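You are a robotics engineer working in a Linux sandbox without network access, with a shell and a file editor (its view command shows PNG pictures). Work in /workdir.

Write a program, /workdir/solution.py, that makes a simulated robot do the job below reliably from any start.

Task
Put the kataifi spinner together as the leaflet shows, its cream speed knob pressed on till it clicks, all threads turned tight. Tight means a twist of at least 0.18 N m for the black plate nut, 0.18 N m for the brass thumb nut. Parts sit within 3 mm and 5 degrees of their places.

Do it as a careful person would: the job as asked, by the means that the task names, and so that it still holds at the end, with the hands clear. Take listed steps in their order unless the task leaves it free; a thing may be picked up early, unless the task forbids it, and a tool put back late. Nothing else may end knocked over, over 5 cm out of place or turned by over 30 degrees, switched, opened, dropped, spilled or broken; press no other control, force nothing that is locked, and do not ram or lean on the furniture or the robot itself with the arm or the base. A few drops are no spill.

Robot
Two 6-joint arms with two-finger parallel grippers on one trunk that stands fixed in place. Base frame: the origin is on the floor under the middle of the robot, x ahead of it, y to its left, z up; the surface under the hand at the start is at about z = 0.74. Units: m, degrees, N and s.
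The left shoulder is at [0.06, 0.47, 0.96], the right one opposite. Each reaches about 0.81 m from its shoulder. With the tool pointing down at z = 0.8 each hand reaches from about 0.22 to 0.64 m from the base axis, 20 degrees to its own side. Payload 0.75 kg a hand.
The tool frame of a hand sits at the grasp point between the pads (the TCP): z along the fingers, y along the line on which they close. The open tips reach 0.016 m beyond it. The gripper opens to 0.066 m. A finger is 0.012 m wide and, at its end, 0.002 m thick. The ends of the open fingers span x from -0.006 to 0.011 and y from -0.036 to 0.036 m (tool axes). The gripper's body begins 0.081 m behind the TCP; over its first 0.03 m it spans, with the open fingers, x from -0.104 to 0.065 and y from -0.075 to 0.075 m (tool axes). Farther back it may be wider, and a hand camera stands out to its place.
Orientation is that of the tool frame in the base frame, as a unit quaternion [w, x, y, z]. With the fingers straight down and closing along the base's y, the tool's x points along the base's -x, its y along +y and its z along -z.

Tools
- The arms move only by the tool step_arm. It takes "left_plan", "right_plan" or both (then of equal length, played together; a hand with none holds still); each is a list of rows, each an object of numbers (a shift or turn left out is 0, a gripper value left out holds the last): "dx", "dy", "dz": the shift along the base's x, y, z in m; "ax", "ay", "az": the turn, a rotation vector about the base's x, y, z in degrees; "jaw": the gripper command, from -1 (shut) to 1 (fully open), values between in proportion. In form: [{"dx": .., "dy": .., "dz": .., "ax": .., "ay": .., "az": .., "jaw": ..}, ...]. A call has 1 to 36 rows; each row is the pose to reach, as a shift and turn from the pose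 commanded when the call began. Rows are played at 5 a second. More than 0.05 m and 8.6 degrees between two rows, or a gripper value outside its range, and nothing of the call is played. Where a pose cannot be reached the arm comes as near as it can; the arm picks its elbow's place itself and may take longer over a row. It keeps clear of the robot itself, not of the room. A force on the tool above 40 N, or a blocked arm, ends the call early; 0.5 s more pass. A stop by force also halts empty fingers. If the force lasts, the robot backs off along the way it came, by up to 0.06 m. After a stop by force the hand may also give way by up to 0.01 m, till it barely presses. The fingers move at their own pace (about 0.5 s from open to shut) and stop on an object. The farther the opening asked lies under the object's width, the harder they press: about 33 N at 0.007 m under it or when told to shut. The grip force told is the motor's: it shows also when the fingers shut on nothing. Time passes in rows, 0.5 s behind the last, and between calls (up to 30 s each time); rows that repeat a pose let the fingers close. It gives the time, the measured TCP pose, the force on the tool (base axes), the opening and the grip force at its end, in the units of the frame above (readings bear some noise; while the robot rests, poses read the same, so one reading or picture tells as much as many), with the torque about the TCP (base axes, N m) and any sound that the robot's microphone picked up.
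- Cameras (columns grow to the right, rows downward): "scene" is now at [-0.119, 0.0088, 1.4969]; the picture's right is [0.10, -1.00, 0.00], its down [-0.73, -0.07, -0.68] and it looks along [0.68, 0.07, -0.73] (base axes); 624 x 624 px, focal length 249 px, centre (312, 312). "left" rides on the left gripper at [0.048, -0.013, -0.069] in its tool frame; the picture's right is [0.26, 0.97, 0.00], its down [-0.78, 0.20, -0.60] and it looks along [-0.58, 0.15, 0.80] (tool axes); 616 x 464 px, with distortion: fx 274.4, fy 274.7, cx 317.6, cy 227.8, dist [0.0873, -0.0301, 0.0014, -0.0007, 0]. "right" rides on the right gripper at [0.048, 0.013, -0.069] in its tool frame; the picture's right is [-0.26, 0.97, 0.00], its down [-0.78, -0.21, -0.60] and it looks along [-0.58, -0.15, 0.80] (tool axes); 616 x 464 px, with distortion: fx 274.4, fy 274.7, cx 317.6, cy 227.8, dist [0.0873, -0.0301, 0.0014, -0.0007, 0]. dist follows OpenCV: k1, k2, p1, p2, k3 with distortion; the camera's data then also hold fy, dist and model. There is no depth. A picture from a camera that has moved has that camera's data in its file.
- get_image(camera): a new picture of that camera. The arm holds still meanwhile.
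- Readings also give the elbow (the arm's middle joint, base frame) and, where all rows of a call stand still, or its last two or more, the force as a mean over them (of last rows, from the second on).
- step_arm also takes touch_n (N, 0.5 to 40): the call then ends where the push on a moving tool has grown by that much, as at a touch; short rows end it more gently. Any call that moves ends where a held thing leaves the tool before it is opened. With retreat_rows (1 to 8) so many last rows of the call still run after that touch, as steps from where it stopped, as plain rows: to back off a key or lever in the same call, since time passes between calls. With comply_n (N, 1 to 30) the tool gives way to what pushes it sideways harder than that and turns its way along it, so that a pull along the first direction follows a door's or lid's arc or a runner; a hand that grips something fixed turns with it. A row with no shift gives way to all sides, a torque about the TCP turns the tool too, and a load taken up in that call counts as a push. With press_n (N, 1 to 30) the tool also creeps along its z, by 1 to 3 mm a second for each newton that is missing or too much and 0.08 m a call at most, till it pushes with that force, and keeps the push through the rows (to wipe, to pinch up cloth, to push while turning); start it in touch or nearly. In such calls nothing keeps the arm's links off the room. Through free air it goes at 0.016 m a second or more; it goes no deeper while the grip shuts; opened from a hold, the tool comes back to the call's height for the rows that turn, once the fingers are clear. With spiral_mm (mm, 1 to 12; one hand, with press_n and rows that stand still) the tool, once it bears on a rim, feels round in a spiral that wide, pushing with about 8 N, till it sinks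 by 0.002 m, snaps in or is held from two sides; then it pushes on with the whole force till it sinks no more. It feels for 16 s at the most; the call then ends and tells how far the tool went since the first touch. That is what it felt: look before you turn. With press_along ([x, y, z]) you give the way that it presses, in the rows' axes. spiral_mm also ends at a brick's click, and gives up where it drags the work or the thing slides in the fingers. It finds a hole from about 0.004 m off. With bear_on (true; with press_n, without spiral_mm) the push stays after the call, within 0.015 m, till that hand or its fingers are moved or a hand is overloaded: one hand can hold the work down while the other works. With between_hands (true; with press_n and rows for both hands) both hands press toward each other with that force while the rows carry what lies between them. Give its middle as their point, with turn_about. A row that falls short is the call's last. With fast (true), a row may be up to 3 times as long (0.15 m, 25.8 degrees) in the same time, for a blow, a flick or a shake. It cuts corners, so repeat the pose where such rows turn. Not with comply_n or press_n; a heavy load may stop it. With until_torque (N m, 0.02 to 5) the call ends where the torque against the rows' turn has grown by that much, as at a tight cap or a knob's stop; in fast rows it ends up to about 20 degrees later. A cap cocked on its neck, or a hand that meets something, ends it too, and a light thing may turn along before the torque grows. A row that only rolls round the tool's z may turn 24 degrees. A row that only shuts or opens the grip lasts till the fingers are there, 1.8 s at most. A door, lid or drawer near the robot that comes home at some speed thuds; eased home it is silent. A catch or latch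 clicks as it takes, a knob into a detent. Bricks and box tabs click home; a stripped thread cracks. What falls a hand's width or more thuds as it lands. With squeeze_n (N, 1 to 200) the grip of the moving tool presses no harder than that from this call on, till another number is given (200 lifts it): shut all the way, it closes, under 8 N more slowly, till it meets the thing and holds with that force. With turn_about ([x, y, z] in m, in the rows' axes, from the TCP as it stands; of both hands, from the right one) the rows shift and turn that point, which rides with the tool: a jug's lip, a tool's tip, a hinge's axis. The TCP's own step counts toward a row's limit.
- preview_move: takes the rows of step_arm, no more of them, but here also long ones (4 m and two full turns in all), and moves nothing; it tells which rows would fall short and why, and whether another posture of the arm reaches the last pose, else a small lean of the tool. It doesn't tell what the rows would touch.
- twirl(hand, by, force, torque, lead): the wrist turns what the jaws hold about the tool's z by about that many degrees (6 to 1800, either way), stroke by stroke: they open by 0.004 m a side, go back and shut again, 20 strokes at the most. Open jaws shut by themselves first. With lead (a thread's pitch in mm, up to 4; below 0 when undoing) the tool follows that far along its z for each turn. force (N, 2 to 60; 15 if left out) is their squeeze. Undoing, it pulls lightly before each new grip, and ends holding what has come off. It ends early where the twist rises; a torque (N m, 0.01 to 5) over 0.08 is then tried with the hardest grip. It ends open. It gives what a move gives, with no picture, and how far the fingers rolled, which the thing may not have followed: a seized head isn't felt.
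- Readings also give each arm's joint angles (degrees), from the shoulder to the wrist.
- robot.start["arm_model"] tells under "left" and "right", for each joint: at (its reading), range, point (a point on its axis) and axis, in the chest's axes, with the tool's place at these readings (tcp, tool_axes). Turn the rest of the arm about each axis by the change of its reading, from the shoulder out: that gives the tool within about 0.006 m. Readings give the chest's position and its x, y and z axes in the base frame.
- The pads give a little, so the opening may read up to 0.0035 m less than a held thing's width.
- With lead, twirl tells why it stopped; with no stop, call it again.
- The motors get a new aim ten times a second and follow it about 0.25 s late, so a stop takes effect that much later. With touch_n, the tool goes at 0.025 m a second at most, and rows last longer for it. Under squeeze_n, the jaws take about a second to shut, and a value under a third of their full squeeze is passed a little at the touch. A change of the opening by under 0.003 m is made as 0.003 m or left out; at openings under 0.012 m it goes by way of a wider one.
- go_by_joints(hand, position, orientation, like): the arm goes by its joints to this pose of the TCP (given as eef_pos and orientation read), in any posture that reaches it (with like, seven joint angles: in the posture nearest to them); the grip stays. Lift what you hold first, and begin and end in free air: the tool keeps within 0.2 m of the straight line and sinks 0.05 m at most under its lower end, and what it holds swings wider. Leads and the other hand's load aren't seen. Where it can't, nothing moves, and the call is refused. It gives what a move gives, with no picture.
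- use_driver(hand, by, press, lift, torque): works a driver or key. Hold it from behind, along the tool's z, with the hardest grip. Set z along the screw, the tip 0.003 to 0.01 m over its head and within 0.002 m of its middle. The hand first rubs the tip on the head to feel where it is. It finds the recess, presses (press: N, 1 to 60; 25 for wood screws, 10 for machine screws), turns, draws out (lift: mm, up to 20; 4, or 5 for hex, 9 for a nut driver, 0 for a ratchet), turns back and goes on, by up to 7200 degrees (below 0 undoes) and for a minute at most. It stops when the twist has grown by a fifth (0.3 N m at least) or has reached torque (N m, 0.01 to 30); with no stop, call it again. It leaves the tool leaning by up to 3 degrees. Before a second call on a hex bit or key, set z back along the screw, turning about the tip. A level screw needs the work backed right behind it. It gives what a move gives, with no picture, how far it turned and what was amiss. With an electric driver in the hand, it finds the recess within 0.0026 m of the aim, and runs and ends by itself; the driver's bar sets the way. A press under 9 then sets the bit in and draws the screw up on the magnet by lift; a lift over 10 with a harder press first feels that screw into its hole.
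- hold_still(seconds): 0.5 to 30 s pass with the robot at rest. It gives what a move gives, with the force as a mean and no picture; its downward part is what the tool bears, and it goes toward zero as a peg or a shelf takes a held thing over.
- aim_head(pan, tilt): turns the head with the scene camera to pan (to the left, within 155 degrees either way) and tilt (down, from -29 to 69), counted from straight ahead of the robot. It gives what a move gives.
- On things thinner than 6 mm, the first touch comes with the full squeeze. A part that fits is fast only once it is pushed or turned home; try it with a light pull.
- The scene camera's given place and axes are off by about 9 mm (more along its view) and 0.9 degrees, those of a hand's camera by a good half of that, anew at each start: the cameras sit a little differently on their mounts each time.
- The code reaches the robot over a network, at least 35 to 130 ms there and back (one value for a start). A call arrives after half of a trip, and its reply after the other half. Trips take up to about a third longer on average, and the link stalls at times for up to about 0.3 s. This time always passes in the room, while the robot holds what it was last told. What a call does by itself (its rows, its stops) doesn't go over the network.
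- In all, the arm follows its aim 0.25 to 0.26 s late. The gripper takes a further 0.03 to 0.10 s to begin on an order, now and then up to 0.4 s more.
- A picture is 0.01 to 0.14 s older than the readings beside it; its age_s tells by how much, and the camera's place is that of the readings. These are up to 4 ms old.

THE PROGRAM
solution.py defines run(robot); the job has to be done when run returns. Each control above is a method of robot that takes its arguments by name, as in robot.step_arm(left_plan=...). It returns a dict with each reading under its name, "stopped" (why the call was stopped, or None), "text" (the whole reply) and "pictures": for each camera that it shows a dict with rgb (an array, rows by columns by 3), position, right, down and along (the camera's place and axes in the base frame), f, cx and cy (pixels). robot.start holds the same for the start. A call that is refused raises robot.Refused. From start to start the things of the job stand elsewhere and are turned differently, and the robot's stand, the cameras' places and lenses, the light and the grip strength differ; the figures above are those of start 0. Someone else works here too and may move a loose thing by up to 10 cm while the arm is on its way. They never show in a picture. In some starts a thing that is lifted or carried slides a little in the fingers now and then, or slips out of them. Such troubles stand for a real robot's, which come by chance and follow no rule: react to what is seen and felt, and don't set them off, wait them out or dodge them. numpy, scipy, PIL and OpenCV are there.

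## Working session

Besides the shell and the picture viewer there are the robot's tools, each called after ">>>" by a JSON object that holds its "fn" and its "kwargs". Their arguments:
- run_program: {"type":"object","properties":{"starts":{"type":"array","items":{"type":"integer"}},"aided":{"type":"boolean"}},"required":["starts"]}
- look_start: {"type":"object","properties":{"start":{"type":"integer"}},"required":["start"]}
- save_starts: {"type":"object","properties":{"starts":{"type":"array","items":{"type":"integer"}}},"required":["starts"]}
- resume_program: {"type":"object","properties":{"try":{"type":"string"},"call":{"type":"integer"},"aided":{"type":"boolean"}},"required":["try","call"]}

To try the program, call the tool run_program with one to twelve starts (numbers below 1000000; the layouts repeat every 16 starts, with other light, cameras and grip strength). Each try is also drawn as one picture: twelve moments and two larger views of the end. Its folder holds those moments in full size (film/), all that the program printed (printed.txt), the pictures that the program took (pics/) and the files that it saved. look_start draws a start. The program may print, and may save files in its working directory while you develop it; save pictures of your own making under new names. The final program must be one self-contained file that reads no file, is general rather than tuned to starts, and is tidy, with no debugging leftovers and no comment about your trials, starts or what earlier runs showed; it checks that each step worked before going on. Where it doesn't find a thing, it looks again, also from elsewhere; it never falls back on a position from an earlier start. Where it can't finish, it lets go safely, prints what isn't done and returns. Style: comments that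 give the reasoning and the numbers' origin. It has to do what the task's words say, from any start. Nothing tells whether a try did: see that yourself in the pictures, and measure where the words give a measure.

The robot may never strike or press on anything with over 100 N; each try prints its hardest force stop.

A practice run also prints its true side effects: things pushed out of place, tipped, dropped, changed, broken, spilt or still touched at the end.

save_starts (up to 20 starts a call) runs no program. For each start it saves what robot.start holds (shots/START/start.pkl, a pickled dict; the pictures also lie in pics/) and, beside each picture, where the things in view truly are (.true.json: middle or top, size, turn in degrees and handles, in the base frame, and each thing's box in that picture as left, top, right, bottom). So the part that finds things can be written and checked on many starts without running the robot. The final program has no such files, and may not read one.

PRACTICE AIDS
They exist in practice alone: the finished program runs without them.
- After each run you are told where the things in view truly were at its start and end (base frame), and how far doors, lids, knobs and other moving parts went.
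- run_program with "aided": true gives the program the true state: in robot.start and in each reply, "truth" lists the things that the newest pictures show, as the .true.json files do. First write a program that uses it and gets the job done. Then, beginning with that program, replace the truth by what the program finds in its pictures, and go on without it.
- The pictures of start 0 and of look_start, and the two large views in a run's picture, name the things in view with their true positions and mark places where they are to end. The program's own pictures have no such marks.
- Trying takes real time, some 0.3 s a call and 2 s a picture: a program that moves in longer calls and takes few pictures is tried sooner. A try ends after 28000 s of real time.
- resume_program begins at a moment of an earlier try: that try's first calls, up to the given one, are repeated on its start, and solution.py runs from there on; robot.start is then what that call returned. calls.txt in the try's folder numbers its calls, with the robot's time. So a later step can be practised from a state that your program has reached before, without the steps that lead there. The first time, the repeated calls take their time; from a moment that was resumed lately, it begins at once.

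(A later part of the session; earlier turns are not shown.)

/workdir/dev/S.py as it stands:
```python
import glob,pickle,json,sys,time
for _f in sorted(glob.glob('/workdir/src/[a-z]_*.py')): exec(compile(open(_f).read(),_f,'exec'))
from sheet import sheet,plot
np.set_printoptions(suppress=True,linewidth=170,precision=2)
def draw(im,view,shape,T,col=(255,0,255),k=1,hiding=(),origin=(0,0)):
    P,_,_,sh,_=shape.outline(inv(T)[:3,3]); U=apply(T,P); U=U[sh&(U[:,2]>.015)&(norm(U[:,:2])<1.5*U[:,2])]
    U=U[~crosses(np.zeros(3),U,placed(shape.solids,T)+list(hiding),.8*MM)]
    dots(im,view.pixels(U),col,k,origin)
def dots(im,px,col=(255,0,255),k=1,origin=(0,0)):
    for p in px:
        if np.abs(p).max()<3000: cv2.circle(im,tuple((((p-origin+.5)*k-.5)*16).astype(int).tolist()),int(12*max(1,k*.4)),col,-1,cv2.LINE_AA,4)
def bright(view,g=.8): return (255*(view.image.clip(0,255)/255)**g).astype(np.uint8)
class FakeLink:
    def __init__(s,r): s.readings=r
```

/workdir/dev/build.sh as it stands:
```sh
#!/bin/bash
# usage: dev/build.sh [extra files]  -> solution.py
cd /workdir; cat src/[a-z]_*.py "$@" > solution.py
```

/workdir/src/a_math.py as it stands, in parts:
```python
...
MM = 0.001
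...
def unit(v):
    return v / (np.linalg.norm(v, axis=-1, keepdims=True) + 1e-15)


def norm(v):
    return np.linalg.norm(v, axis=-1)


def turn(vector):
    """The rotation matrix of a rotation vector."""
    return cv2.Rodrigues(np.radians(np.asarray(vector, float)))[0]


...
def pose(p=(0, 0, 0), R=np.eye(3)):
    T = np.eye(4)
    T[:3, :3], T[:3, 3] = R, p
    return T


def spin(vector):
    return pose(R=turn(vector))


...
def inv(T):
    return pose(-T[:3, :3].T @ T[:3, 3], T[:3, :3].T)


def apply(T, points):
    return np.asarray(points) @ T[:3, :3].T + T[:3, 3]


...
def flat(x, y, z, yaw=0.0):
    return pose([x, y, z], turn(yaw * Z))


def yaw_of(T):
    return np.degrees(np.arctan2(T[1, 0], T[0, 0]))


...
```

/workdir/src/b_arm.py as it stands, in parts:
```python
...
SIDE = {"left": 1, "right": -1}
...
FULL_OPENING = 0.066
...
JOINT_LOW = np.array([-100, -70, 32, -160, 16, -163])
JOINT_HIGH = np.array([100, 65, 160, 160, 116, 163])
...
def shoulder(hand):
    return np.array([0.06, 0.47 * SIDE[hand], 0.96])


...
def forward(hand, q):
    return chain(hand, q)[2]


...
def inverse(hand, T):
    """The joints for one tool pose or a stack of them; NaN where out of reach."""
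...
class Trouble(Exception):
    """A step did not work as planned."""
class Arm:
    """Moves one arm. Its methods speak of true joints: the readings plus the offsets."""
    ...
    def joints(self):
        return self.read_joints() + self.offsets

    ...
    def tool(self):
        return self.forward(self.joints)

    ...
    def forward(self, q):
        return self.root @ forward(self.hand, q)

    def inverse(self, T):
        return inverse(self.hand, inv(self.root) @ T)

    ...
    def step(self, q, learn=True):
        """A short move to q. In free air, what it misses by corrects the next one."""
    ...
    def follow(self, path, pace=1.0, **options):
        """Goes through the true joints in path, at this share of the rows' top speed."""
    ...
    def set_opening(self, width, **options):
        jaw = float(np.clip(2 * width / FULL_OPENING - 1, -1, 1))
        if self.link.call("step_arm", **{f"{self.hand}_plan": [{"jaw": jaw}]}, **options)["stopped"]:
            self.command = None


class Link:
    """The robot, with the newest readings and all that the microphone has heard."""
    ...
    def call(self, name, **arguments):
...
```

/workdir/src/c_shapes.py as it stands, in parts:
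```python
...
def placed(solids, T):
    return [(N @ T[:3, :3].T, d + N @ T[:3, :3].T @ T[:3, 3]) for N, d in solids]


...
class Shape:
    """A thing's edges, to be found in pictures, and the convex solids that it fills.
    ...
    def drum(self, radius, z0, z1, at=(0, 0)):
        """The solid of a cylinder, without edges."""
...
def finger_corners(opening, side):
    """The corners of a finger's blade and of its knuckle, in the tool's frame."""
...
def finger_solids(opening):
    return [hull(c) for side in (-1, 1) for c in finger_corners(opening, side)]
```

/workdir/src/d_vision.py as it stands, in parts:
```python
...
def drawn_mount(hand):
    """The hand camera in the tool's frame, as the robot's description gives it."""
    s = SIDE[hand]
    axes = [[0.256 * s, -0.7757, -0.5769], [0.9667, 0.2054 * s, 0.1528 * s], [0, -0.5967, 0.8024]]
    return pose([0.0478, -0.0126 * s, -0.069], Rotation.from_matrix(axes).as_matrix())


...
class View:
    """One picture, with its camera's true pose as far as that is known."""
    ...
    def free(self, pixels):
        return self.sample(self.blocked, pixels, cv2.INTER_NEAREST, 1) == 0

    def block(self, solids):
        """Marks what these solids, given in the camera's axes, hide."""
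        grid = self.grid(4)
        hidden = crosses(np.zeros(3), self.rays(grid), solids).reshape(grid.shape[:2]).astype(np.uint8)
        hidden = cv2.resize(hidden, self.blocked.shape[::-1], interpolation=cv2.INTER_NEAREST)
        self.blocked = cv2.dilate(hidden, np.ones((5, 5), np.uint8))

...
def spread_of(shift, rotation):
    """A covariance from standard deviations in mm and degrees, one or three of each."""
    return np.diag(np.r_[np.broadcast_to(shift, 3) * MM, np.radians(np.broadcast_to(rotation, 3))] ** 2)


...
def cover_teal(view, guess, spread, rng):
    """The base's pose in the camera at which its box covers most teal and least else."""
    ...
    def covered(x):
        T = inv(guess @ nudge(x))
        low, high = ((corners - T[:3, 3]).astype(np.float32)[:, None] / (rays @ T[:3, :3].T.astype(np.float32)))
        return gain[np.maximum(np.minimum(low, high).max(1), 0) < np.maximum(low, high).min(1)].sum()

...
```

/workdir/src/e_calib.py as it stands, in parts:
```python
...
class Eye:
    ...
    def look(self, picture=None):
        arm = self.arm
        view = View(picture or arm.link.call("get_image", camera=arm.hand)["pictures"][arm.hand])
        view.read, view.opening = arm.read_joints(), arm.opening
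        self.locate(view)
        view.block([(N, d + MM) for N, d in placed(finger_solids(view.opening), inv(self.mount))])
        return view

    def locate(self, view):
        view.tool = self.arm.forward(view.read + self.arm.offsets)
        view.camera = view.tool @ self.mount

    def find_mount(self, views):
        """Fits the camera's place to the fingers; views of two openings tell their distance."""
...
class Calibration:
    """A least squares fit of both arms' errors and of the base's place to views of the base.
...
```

```bash
cd /workdir; sed -i 's|/ (rays @ T\[:3, :3\].T.astype(np.float32)))|/ (rays @ T[:3, :3].T.astype(np.float32) + 1e-9))|' src/d_vision.py
cat > src/g_room.py <<'E'

# ----------------------------------------------------------------------------
# Keeping clear of things: the robot does not do that by itself.
# ----------------------------------------------------------------------------

DOWN = np.diag([-1.0, 1.0, -1.0])  # the tool pointing down, its camera toward the robot


def lean_tool(azimuth, lean):
    """The tool leaning toward azimuth, the pads' line level, the camera on the low side."""
    return turn((azimuth + 180) * Z) @ turn(-lean * Y) @ DOWN


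def gripper_skin(hand, opening):
    """Points on the fingers and on the rest of the hand, in the tool's frame."""
    fingers = []
    for side in (-1, 1):
        blade, knuckle = finger_corners(opening, side)
        a, b = np.meshgrid(np.linspace(0, 1, 3), np.linspace(0, 1, 11))
        for k in (0, 1):
            tip = blade[k] + a.reshape(-1, 1) * (blade[k + 2] - blade[k])
            root = blade[k + 4] + a.reshape(-1, 1) * (blade[k + 6] - blade[k + 4])
            fingers.append(tip + b.reshape(-1, 1) * (root - tip))
        fingers.append(knuckle)
    half = max(52, opening / MM / 2 + 42)
    camera = drawn_mount(hand)[:3, 3] / MM
    body = Shape().block([-35, -half, -112], [30, half, -81]).block([-104, -22, -128], [-35, 22, -81])
    body.block(camera + [-10, -13, -30], camera + [17, 13, 4]).drum(38, -235, -112)
    return np.concatenate(fingers), body.skin


class Obstacles:
    """The table and some convex solids, each with the box that bounds it."""

    def __init__(self, things):
        self.groups = []
        for shape, T in things:
            skin = apply(T, shape.skin)
            self.groups.append((skin.min(0), skin.max(0), placed(shape.solids, T)))

    @property
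    def solids(self):
        return [solid for _, _, solids in self.groups for solid in solids]

    def clearance(self, poses, points, enough=0.03, table=True):
        """For each pose, how far the points that it carries stay from everything."""
        poses = np.reshape(poses, (-1, 4, 4))
        P = (points @ poses[:, :3, :3].transpose(0, 2, 1) + poses[:, None, :3, 3]).reshape(-1, 3)
        gap = np.minimum(P[:, 2] - TABLE, enough) if table else np.full(len(P), enough)
        least, most = P.min(0) - enough, P.max(0) + enough
        for low, high, solids in self.groups:
            if (low < most).all() and (high > least).all():
                near = np.flatnonzero(((P > low - enough) & (P < high + enough)).all(1))
                for N, d in solids if len(near) else ():
                    gap[near] = np.minimum(gap[near], (P[near] @ N.T - d).max(1))
        return gap.reshape(len(poses), -1).min(1)


def within_limits(q, margin=0):
    return ((q > JOINT_LOW + margin) & (q < JOINT_HIGH - margin)).all(-1)


def plan_route(arm, goal, obstacles, points):
    """Joint waypoints to goal: straight, or over the things by raising the shoulder."""
    start = arm.joints
    ends = obstacles.clearance([arm.forward(start), arm.forward(goal)], points)
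    routes = [[goal]]
    for rise in (5, 10, 18, 28, 42):
        up, over = start - [0, rise, 0, 0, 0, 0], goal - [0, rise, 0, 0, 0, 0]
        high = min(up[1], over[1])
        routes += [[up, goal], [over, goal], [up, over, goal]]
        if rise > 15:
            routes.append([np.r_[up[0], high, up[2:]], np.r_[over[0], high, over[2:]], goal])
    best = (-np.inf, None)
    for route in routes:
        if min(q[1] for q in route) < JOINT_LOW[1] - 15:
            continue
        steps = [start]
        for q in route:
            n = int(max(np.abs(q - steps[-1]) / [1.5, 1.5, 2.5, 5, 5, 7])) + 1
            steps += list(np.linspace(steps[-1], q, n + 1)[1:])
        poses = np.array([arm.forward(q) for q in steps])
        # Rows cut corners by a centimetre, so 2 cm are kept, but near the ends only what these have.
        from_ends = norm(poses[:, None, :3, 3] - poses[[0, -1], :3, 3])
        needed = np.minimum((ends - 0.002 + 0.25 * from_ends).min(1), 0.02)
        spare = (obstacles.clearance(poses, points) - needed).min()
        if spare >= 0:
            return route
        best = max(best, (spare, route), key=lambda pair: pair[0])
    if best[0] > -0.008:
        return best[1]
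    raise Trouble("found no clear way")


def vantages(eye, target, distances, tilts):
    """Reachable joints from which target shows in the half of the picture that the fingers leave free."""
    toward = shoulder(eye.arm.hand) - target
    azimuth = np.degrees(np.arctan2(toward[1], toward[0]))
    cameras = np.array([pose(target) @ spin((azimuth + a) * Z) @ spin(tilt * Y) @ pose(distance * Z)
                        for distance in distances for tilt in tilts
                        for a in (range(-150, 181, 30) if tilt else [0])])
    rolls = np.array([spin(roll * Z) @ spin(180 * X) @ spin(-17 * X) for roll in range(0, 360, 20)])
    tools = (cameras[:, None] @ rolls).reshape(-1, 4, 4) @ inv(eye.mount)
    q = eye.arm.inverse(tools)
    good = within_limits(q, 4)
    return q[good], tools[good]

E
cat > src/h_job.py <<'E'

# ----------------------------------------------------------------------------
# The job
# ----------------------------------------------------------------------------

PARKED = np.array([15, -25, 115, 0, 85, 0])  # the left arm's joints; the right one's mirror them
MIRROR = np.array([-1, 1, 1, -1, 1, -1])
EFFORT = np.array([1.5, 1.5, 1, 0.6, 0.7, 0.6])  # weighs the joints by how long their moves take


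class Hand:
    def __init__(self, link, name):
        self.name, self.arm = name, Arm(link, name)
        self.eye = Eye(self.arm)
        self.parked = PARKED * (MIRROR if name == "right" else 1)
        self.held = self.in_hand = None

    def skin(self, opening=None):
        points = np.concatenate(gripper_skin(self.name, self.arm.opening if opening is None else opening))
        return np.r_[points, apply(self.in_hand, self.held.shape.skin)] if self.held else points


class Job:
    def __init__(self, robot):
        self.link = Link(robot)
        self.hands = [Hand(self.link, name) for name in SIDE]
        self.rng = np.random.default_rng(0)
        self.base = self.rack = None
        self.parts = []
        self.surveyed = False

    def obstacles(self, without=()):
        things = [(Shape().drum(95, 0, 280), pose(shoulder(name) * [1, 1, 0] + TABLE * Z)) for name in SIDE]
        if self.base is not None:
            place = pose(self.base[:3, 3])
            things += [(BASE, self.base), (Shape().block([145, -200, 0], [320, 220, 230]), place)]
            if not self.surveyed:
                things.append((Shape().block([-300, -800, 0], [300, 800, 160]), place))
        return Obstacles(things)

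    def travel(self, hand, goal):
        """Takes a hand through free air to these joints, the other hand out of its way."""
        for other in self.hands:
            if other is not hand and np.abs(other.arm.joints - other.parked)[:3].max() > 5:
                self.go(other, other.parked)
        self.go(hand, goal)

    def go(self, hand, goal):
        stopped = hand.arm.follow(plan_route(hand.arm, goal, self.obstacles(), hand.skin()))
        if stopped:
            raise Trouble(stopped)
        hand.arm.step(goal, learn=False)

    def look_at(self, hand, target, distances, tilts, cost):
        """A picture of target from the clear vantage of least cost(joints, tool poses)."""
        q, tools = vantages(hand.eye, target, distances, tilts)
        obstacles, points = self.obstacles(), hand.skin()
        for k in np.argsort(cost(q, tools))[:150] if len(q) else ():
            if obstacles.clearance(tools[k], points)[0] > 0.015:
                self.travel(hand, q[k])
                return hand.eye.look()
        return None

    def survey(self):
        """Calibrates both arms and looks over the table; returns the views."""
        scene = View(self.link.robot.start["pictures"]["scene"])
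        guess = inv(scene.camera) @ flat(0.5, 0, TABLE, -90)
        seen = scene.camera @ cover_teal(scene, guess, spread_of([100, 50, 1], [0.1, 0.1, 8]), self.rng)
        self.base = flat(*seen[:2, 3], TABLE, yaw_of(seen))
        first = [hand.eye.look(self.link.robot.start["pictures"][hand.name]) for hand in self.hands]
        for hand, view in zip(self.hands, first):
            hand.arm.set_opening(0.04)
            hand.eye.find_mount([view, hand.eye.look()])
            hand.arm.set_opening(FULL_OPENING)
        self.calibration = Calibration([hand.eye for hand in self.hands], self.base)
        views = []
        for hand in self.hands:
            taken = []
            for k in range(9):
                def cost(q, tools):
                    if not taken:
                        return norm((q - hand.parked) * EFFORT)
                    unlike = np.min([norm((q - t) * [2, 1.5, 1, 0.6, 1, 0.5]) for t in taken], 0)
                    return 0.35 * norm((q - hand.arm.joints) * EFFORT) - unlike

                view = self.look_at(hand, self.base[:3, 3] + 0.05 * Z, (0.26, 0.33), (0, 15, 30, 45), cost)
                taken.append(hand.arm.joints)
                views.append((hand, view))
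                found = self.calibration.add(hand.eye, view, self.rng)
                print(hand.name, hand.arm.joints.round(), found, hand.arm.offsets.round(2), self.calibration.base[:2, 3].round(4))
                self.base = self.calibration.base
                if sum(s[0] is hand.eye for s in self.calibration.sightings) == 5:
                    break
            side, (x, y) = SIDE[hand.name], self.base[:2, 3]
            for target in ((x - 0.17, y + side * 0.07), (x - 0.14, y + side * 0.38), (x + 0.08, y + side * 0.38)):
                def cost(q, tools):
                    camera = tools @ hand.eye.mount
                    slant = norm(unit(camera[:, :3, 3] - [*target, TABLE])[:, :2])
                    return 100 * slant + 150 * np.abs(camera[:, 0, 0]) + 0.1 * norm((q - hand.arm.joints) * EFFORT)

                views.append((hand, self.look_at(hand, np.array([*target, TABLE]), (0.32,), (0, 10, 20, 30), cost)))
        for hand, view in views:
            hand.eye.locate(view)
        return views


def run(robot):
    Job(robot).survey()
E
cat > dev/dbg.py <<'E'


# ---- dev only: logging
import pickle as _pk, time as _tm
LOG = {'calls': [], 'views': [], 'notes': []}
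_call, _look, _run = Link.call, Eye.look, run
def _c(self, name, **kw):
    r = _call(self, name, **kw)
    LOG['calls'].append((name, kw, {k: v for k, v in r.items() if k != 'pictures'}))
    ex = [l for l in r['text'].split('\n') if l and not l.startswith(('left_', 'right_', 'chest', 'head', 'clock', 'left joints', 'right joints', 'taken'))]
    if ex and name != 'get_image': print('   >>', len(LOG['calls']), r.get('clock'), name, ' | '.join(ex)[:200])
    return r
def _l(self, picture=None):
    p = picture or self.arm.link.call('get_image', camera=self.arm.hand)['pictures'][self.arm.hand]
    v = _look(self, p); v.index = len(LOG['views'])
    LOG['views'].append(dict(hand=self.arm.hand, read=v.read, opening=v.opening, camera=v.camera, tool=v.tool, call=len(LOG['calls']),
        meta={k: x for k, x in p.items() if k != 'rgb'}, png=cv2.imencode('.jpg', np.asarray(p['rgb']), [cv2.IMWRITE_JPEG_QUALITY, 98, cv2.IMWRITE_JPEG_SAMPLING_FACTOR, cv2.IMWRITE_JPEG_SAMPLING_FACTOR_444])[1].tobytes()))
    return v
Link.call, Eye.look = _c, _l
_init = Job.__init__
def _i(self, robot): _init(self, robot); LOG['job'] = self
Job.__init__ = _i
def run(robot):
    try: (dev_run if 'dev_run' in globals() else _run)(robot)
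    finally:
        job = LOG.pop('job'); LOG['base'] = job.base; LOG['truth0'] = robot.start.get('truth')
        LOG['arms'] = {h.name: (h.arm.offsets, h.arm.root, h.eye.mount) for h in job.hands}
        _pk.dump(LOG, open('log.pkl', 'wb')); print('cpu', round(_tm.process_time()), 'pictures', len(LOG['views']))
E
cat > /tmp/x.py <<'E'

def dev_run(robot):
    job=Job(robot); job.survey()
    if abs(job.base[1,3]-.078)<.01 and job.base[0,3]>.52:
        L,R=job.hands; P=np.array([.42,.1,1.08])
        job.go(R,R.arm.inverse(pose([.42,-.22,1.12],lean_tool(-100,62))))
        for az,o in((180,.066),(90,.066),(90,.02),(135,.02),(-90+360,.066)):
            L.arm.set_opening(o); q=L.arm.inverse(pose([.36,.14,1.0],lean_tool(az,0))); 
            if within_limits(q): job.go(L,q); v=R.eye.look(); LOG['notes'].append((v.index,L.arm.tool,L.arm.opening))
E
cat >> dev/S.py <<'E'
def load(run,final=True):
    L=pickle.load(open(f'/workdir/runs/{run}/log.pkl','rb'))
    def view(i):
        d=L['views'][i]; rgb=cv2.imdecode(np.frombuffer(d['png'],np.uint8),1); v=View(dict(d['meta'],rgb=rgb)); off,root,M=L['arms'][d['hand']]
        v.hand=d['hand']; v.opening=d['opening']; v.read=d['read']; v.tool=root@forward(v.hand,d['read']+off); v.mount=M; v.camera=v.tool@M; v.index=i
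        v.block([(N,e+MM) for N,e in placed(finger_solids(v.opening),inv(M))]); return v
    L['view']=view; return L
E
dev/build.sh dev/dbg.py /tmp/x.py; python dev/mock.py
```

```text
left [-23.   0. 117. -46.  39.  -2.] False [0. 0. 0. 0. 0. 0.] [0.543  0.0963]
left [-62.  54.  37.  48.  94.  79.] False [0. 0. 0. 0. 0. 0.] [0.543  0.0963]
left [-62.   2. 128.  98.  31. 113.] False [0. 0. 0. 0. 0. 0.] [0.543  0.0963]
left [ -66.   21.   88.   44.   55. -157.] False [0. 0. 0. 0. 0. 0.] [0.543  0.0963]
left [ -16.   49.   42.  -41.   83. -126.] False [0. 0. 0. 0. 0. 0.] [0.543  0.0963]
left [-14.  44.  40. -26.  96.  88.] False [0. 0. 0. 0. 0. 0.] [0.543  0.0963]
left [-39.  23.  80.   9.  49. 147.] False [0. 0. 0. 0. 0. 0.] [0.543  0.0963]
left [-73.  29.  86.  66.  67. 126.] False [0. 0. 0. 0. 0. 0.] [0.543  0.0963]
left [-44.  24.  67.   1.  92. -40.] True [ 0.48  0.74  1.76 -2.21 11.11 -9.01] [0.5903 0.0805]
right [34. 25. 85. 49. 38. 24.] False [0. 0. 0. 0. 0. 0.] [0.5903 0.0805]
right [ 71.  53.  39. -54.  78. -56.] False [0. 0. 0. 0. 0. 0.] [0.5903 0.0805]
right [  61.   25.   95.  -82.   24. -138.] False [0. 0. 0. 0. 0. 0.] [0.5903 0.0805]
right [  37.   24.   86.   24.   23. -154.] False [0. 0. 0. 0. 0. 0.] [0.5903 0.0805]
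right [  45.   47.   44.   -3.   53. -130.] False [0. 0. 0. 0. 0. 0.] [0.5903 0.0805]
right [21. 51. 42. 55. 77. 23.] False [0. 0. 0. 0. 0. 0.] [0.5903 0.0805]
right [ 55.  37.  55. -10.  61.  53.] False [0. 0. 0. 0. 0. 0.] [0.5903 0.0805]
right [ 45.  25.  81.  11.  24. 144.] False [0. 0. 0. 0. 0. 0.] [0.5903 0.0805]
right [ 22.  53.  38.  52.  66. 145.] False [0. 0. 0. 0. 0. 0.] [0.5903 0.0805]
cpu 6 pictures 33
sim time 210.10000000000008
```

```bash
cd /workdir && ls -la . src dev runs && wc -l src/*.py
```

```text
.:
total 88
drwxr-xr-x  9 agent agent  4096 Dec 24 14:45 .
drwxr-xr-x 22 root  root   4096 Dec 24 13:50 ..
drwxr-xr-x  2 agent agent  4096 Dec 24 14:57 dev
drwxr-xr-x  2 agent agent  4096 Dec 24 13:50 pics
drwxr-xr-x 17 agent agent  4096 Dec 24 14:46 runs
drwxr-xr-x 18 agent agent  4096 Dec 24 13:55 shots
-rw-r--r--  1 agent agent 47632 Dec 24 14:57 solution.py
drwxr-xr-x  2 agent agent  4096 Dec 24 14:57 src
drwxr-xr-x  3 agent agent  4096 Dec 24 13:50 start0
drwxr-xr-x  2 agent agent  4096 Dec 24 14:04 v

dev:
total 88
drwxr-xr-x 2 agent agent 4096 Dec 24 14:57 .
drwxr-xr-x 9 agent agent 4096 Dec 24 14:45 ..
-rw-r--r-- 1 agent agent 1377 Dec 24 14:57 S.py
-rw-r--r-- 1 agent agent 2168 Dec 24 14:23 armfit.py
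-rw-r--r-- 1 agent agent 2522 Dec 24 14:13 boxcal.py
-rwxr-xr-x 1 agent agent  115 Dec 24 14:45 build.sh
-rw-r--r-- 1 agent agent 8237 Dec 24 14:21 bundle.py
-rw-r--r-- 1 agent agent 1652 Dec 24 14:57 dbg.py
lrwxrwxrwx 1 agent agent    1 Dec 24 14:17 dev -> .
-rw-r--r-- 1 agent agent 6997 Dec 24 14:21 eng0.py
-rw-r--r-- 1 agent agent  745 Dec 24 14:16 fing.py
-rw-r--r-- 1 agent agent 2628 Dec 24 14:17 fingfit.py
-rw-r--r-- 1 agent agent  559 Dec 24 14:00 kin0.py
-rw-r--r-- 1 agent agent 2374 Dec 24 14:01 lib0.py
-rw-r--r-- 1 agent agent 3304 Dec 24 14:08 lib1.py
-rw-r--r-- 1 agent agent 1784 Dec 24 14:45 mock.py
-rw-r--r-- 1 agent agent 2821 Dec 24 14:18 mounts.pkl
-rw-r--r-- 1 agent agent 1206 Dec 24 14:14 ov.py
lrwxrwxrwx 1 agent agent    7 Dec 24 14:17 runs -> ../runs
-rw-r--r-- 1 agent agent 1420 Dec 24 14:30 sheet.py
lrwxrwxrwx 1 agent agent    8 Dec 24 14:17 shots -> ../shots
-rw-r--r-- 1 agent agent 1149 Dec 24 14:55 t.py
lrwxrwxrwx 1 agent agent    4 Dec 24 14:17 v -> ../v

runs:
total 68
drwxr-xr-x 17 agent agent 4096 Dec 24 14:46 .
drwxr-xr-x  9 agent agent 4096 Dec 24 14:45 ..
drwxr-xr-x  3 agent agent 4096 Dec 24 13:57 002_start5
drwxr-xr-x  4 agent agent 4096 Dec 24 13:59 003_start0
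drwxr-xr-x  4 agent agent 4096 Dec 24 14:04 004_start0
drwxr-xr-x  4 agent agent 4096 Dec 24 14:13 005_start0
drwxr-xr-x  4 agent agent 4096 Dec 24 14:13 005_start10
drwxr-xr-x  4 agent agent 4096 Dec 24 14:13 005_start5
drwxr-xr-x  4 agent agent 4096 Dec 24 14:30 006_start0
drwxr-xr-x  4 agent agent 4096 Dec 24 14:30 006_start5
drwxr-xr-x  4 agent agent 4096 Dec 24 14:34 007_start0
drwxr-xr-x  4 agent agent 4096 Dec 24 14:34 007_start10
drwxr-xr-x  4 agent agent 4096 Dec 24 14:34 007_start2
drwxr-xr-x  4 agent agent 4096 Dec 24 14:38 008_start10
drwxr-xr-x  4 agent agent 4096 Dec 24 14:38 008_start2
drwxr-xr-x  4 agent agent 4096 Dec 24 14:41 009_start10
drwxr-xr-x  4 agent agent 4096 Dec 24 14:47 010_start10

src:
total 68
drwxr-xr-x 2 agent agent  4096 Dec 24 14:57 .
drwxr-xr-x 9 agent agent  4096 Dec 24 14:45 ..
-rw-r--r-- 1 agent agent  1787 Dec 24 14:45 a_math.py
-rw-r--r-- 1 agent agent  9527 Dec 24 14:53 b_arm.py
-rw-r--r-- 1 agent agent  7671 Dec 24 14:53 c_shapes.py
-rw-r--r-- 1 agent agent 10297 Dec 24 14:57 d_vision.py
-rw-r--r-- 1 agent agent  6020 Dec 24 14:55 e_calib.py
-rw-r--r-- 1 agent agent  5007 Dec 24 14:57 g_room.py
-rw-r--r-- 1 agent agent  5152 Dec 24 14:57 h_job.py
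   84 src/a_math.py
  218 src/b_arm.py
  171 src/c_shapes.py
  196 src/d_vision.py
  127 src/e_calib.py
  107 src/g_room.py
  108 src/h_job.py
 1011 total
```

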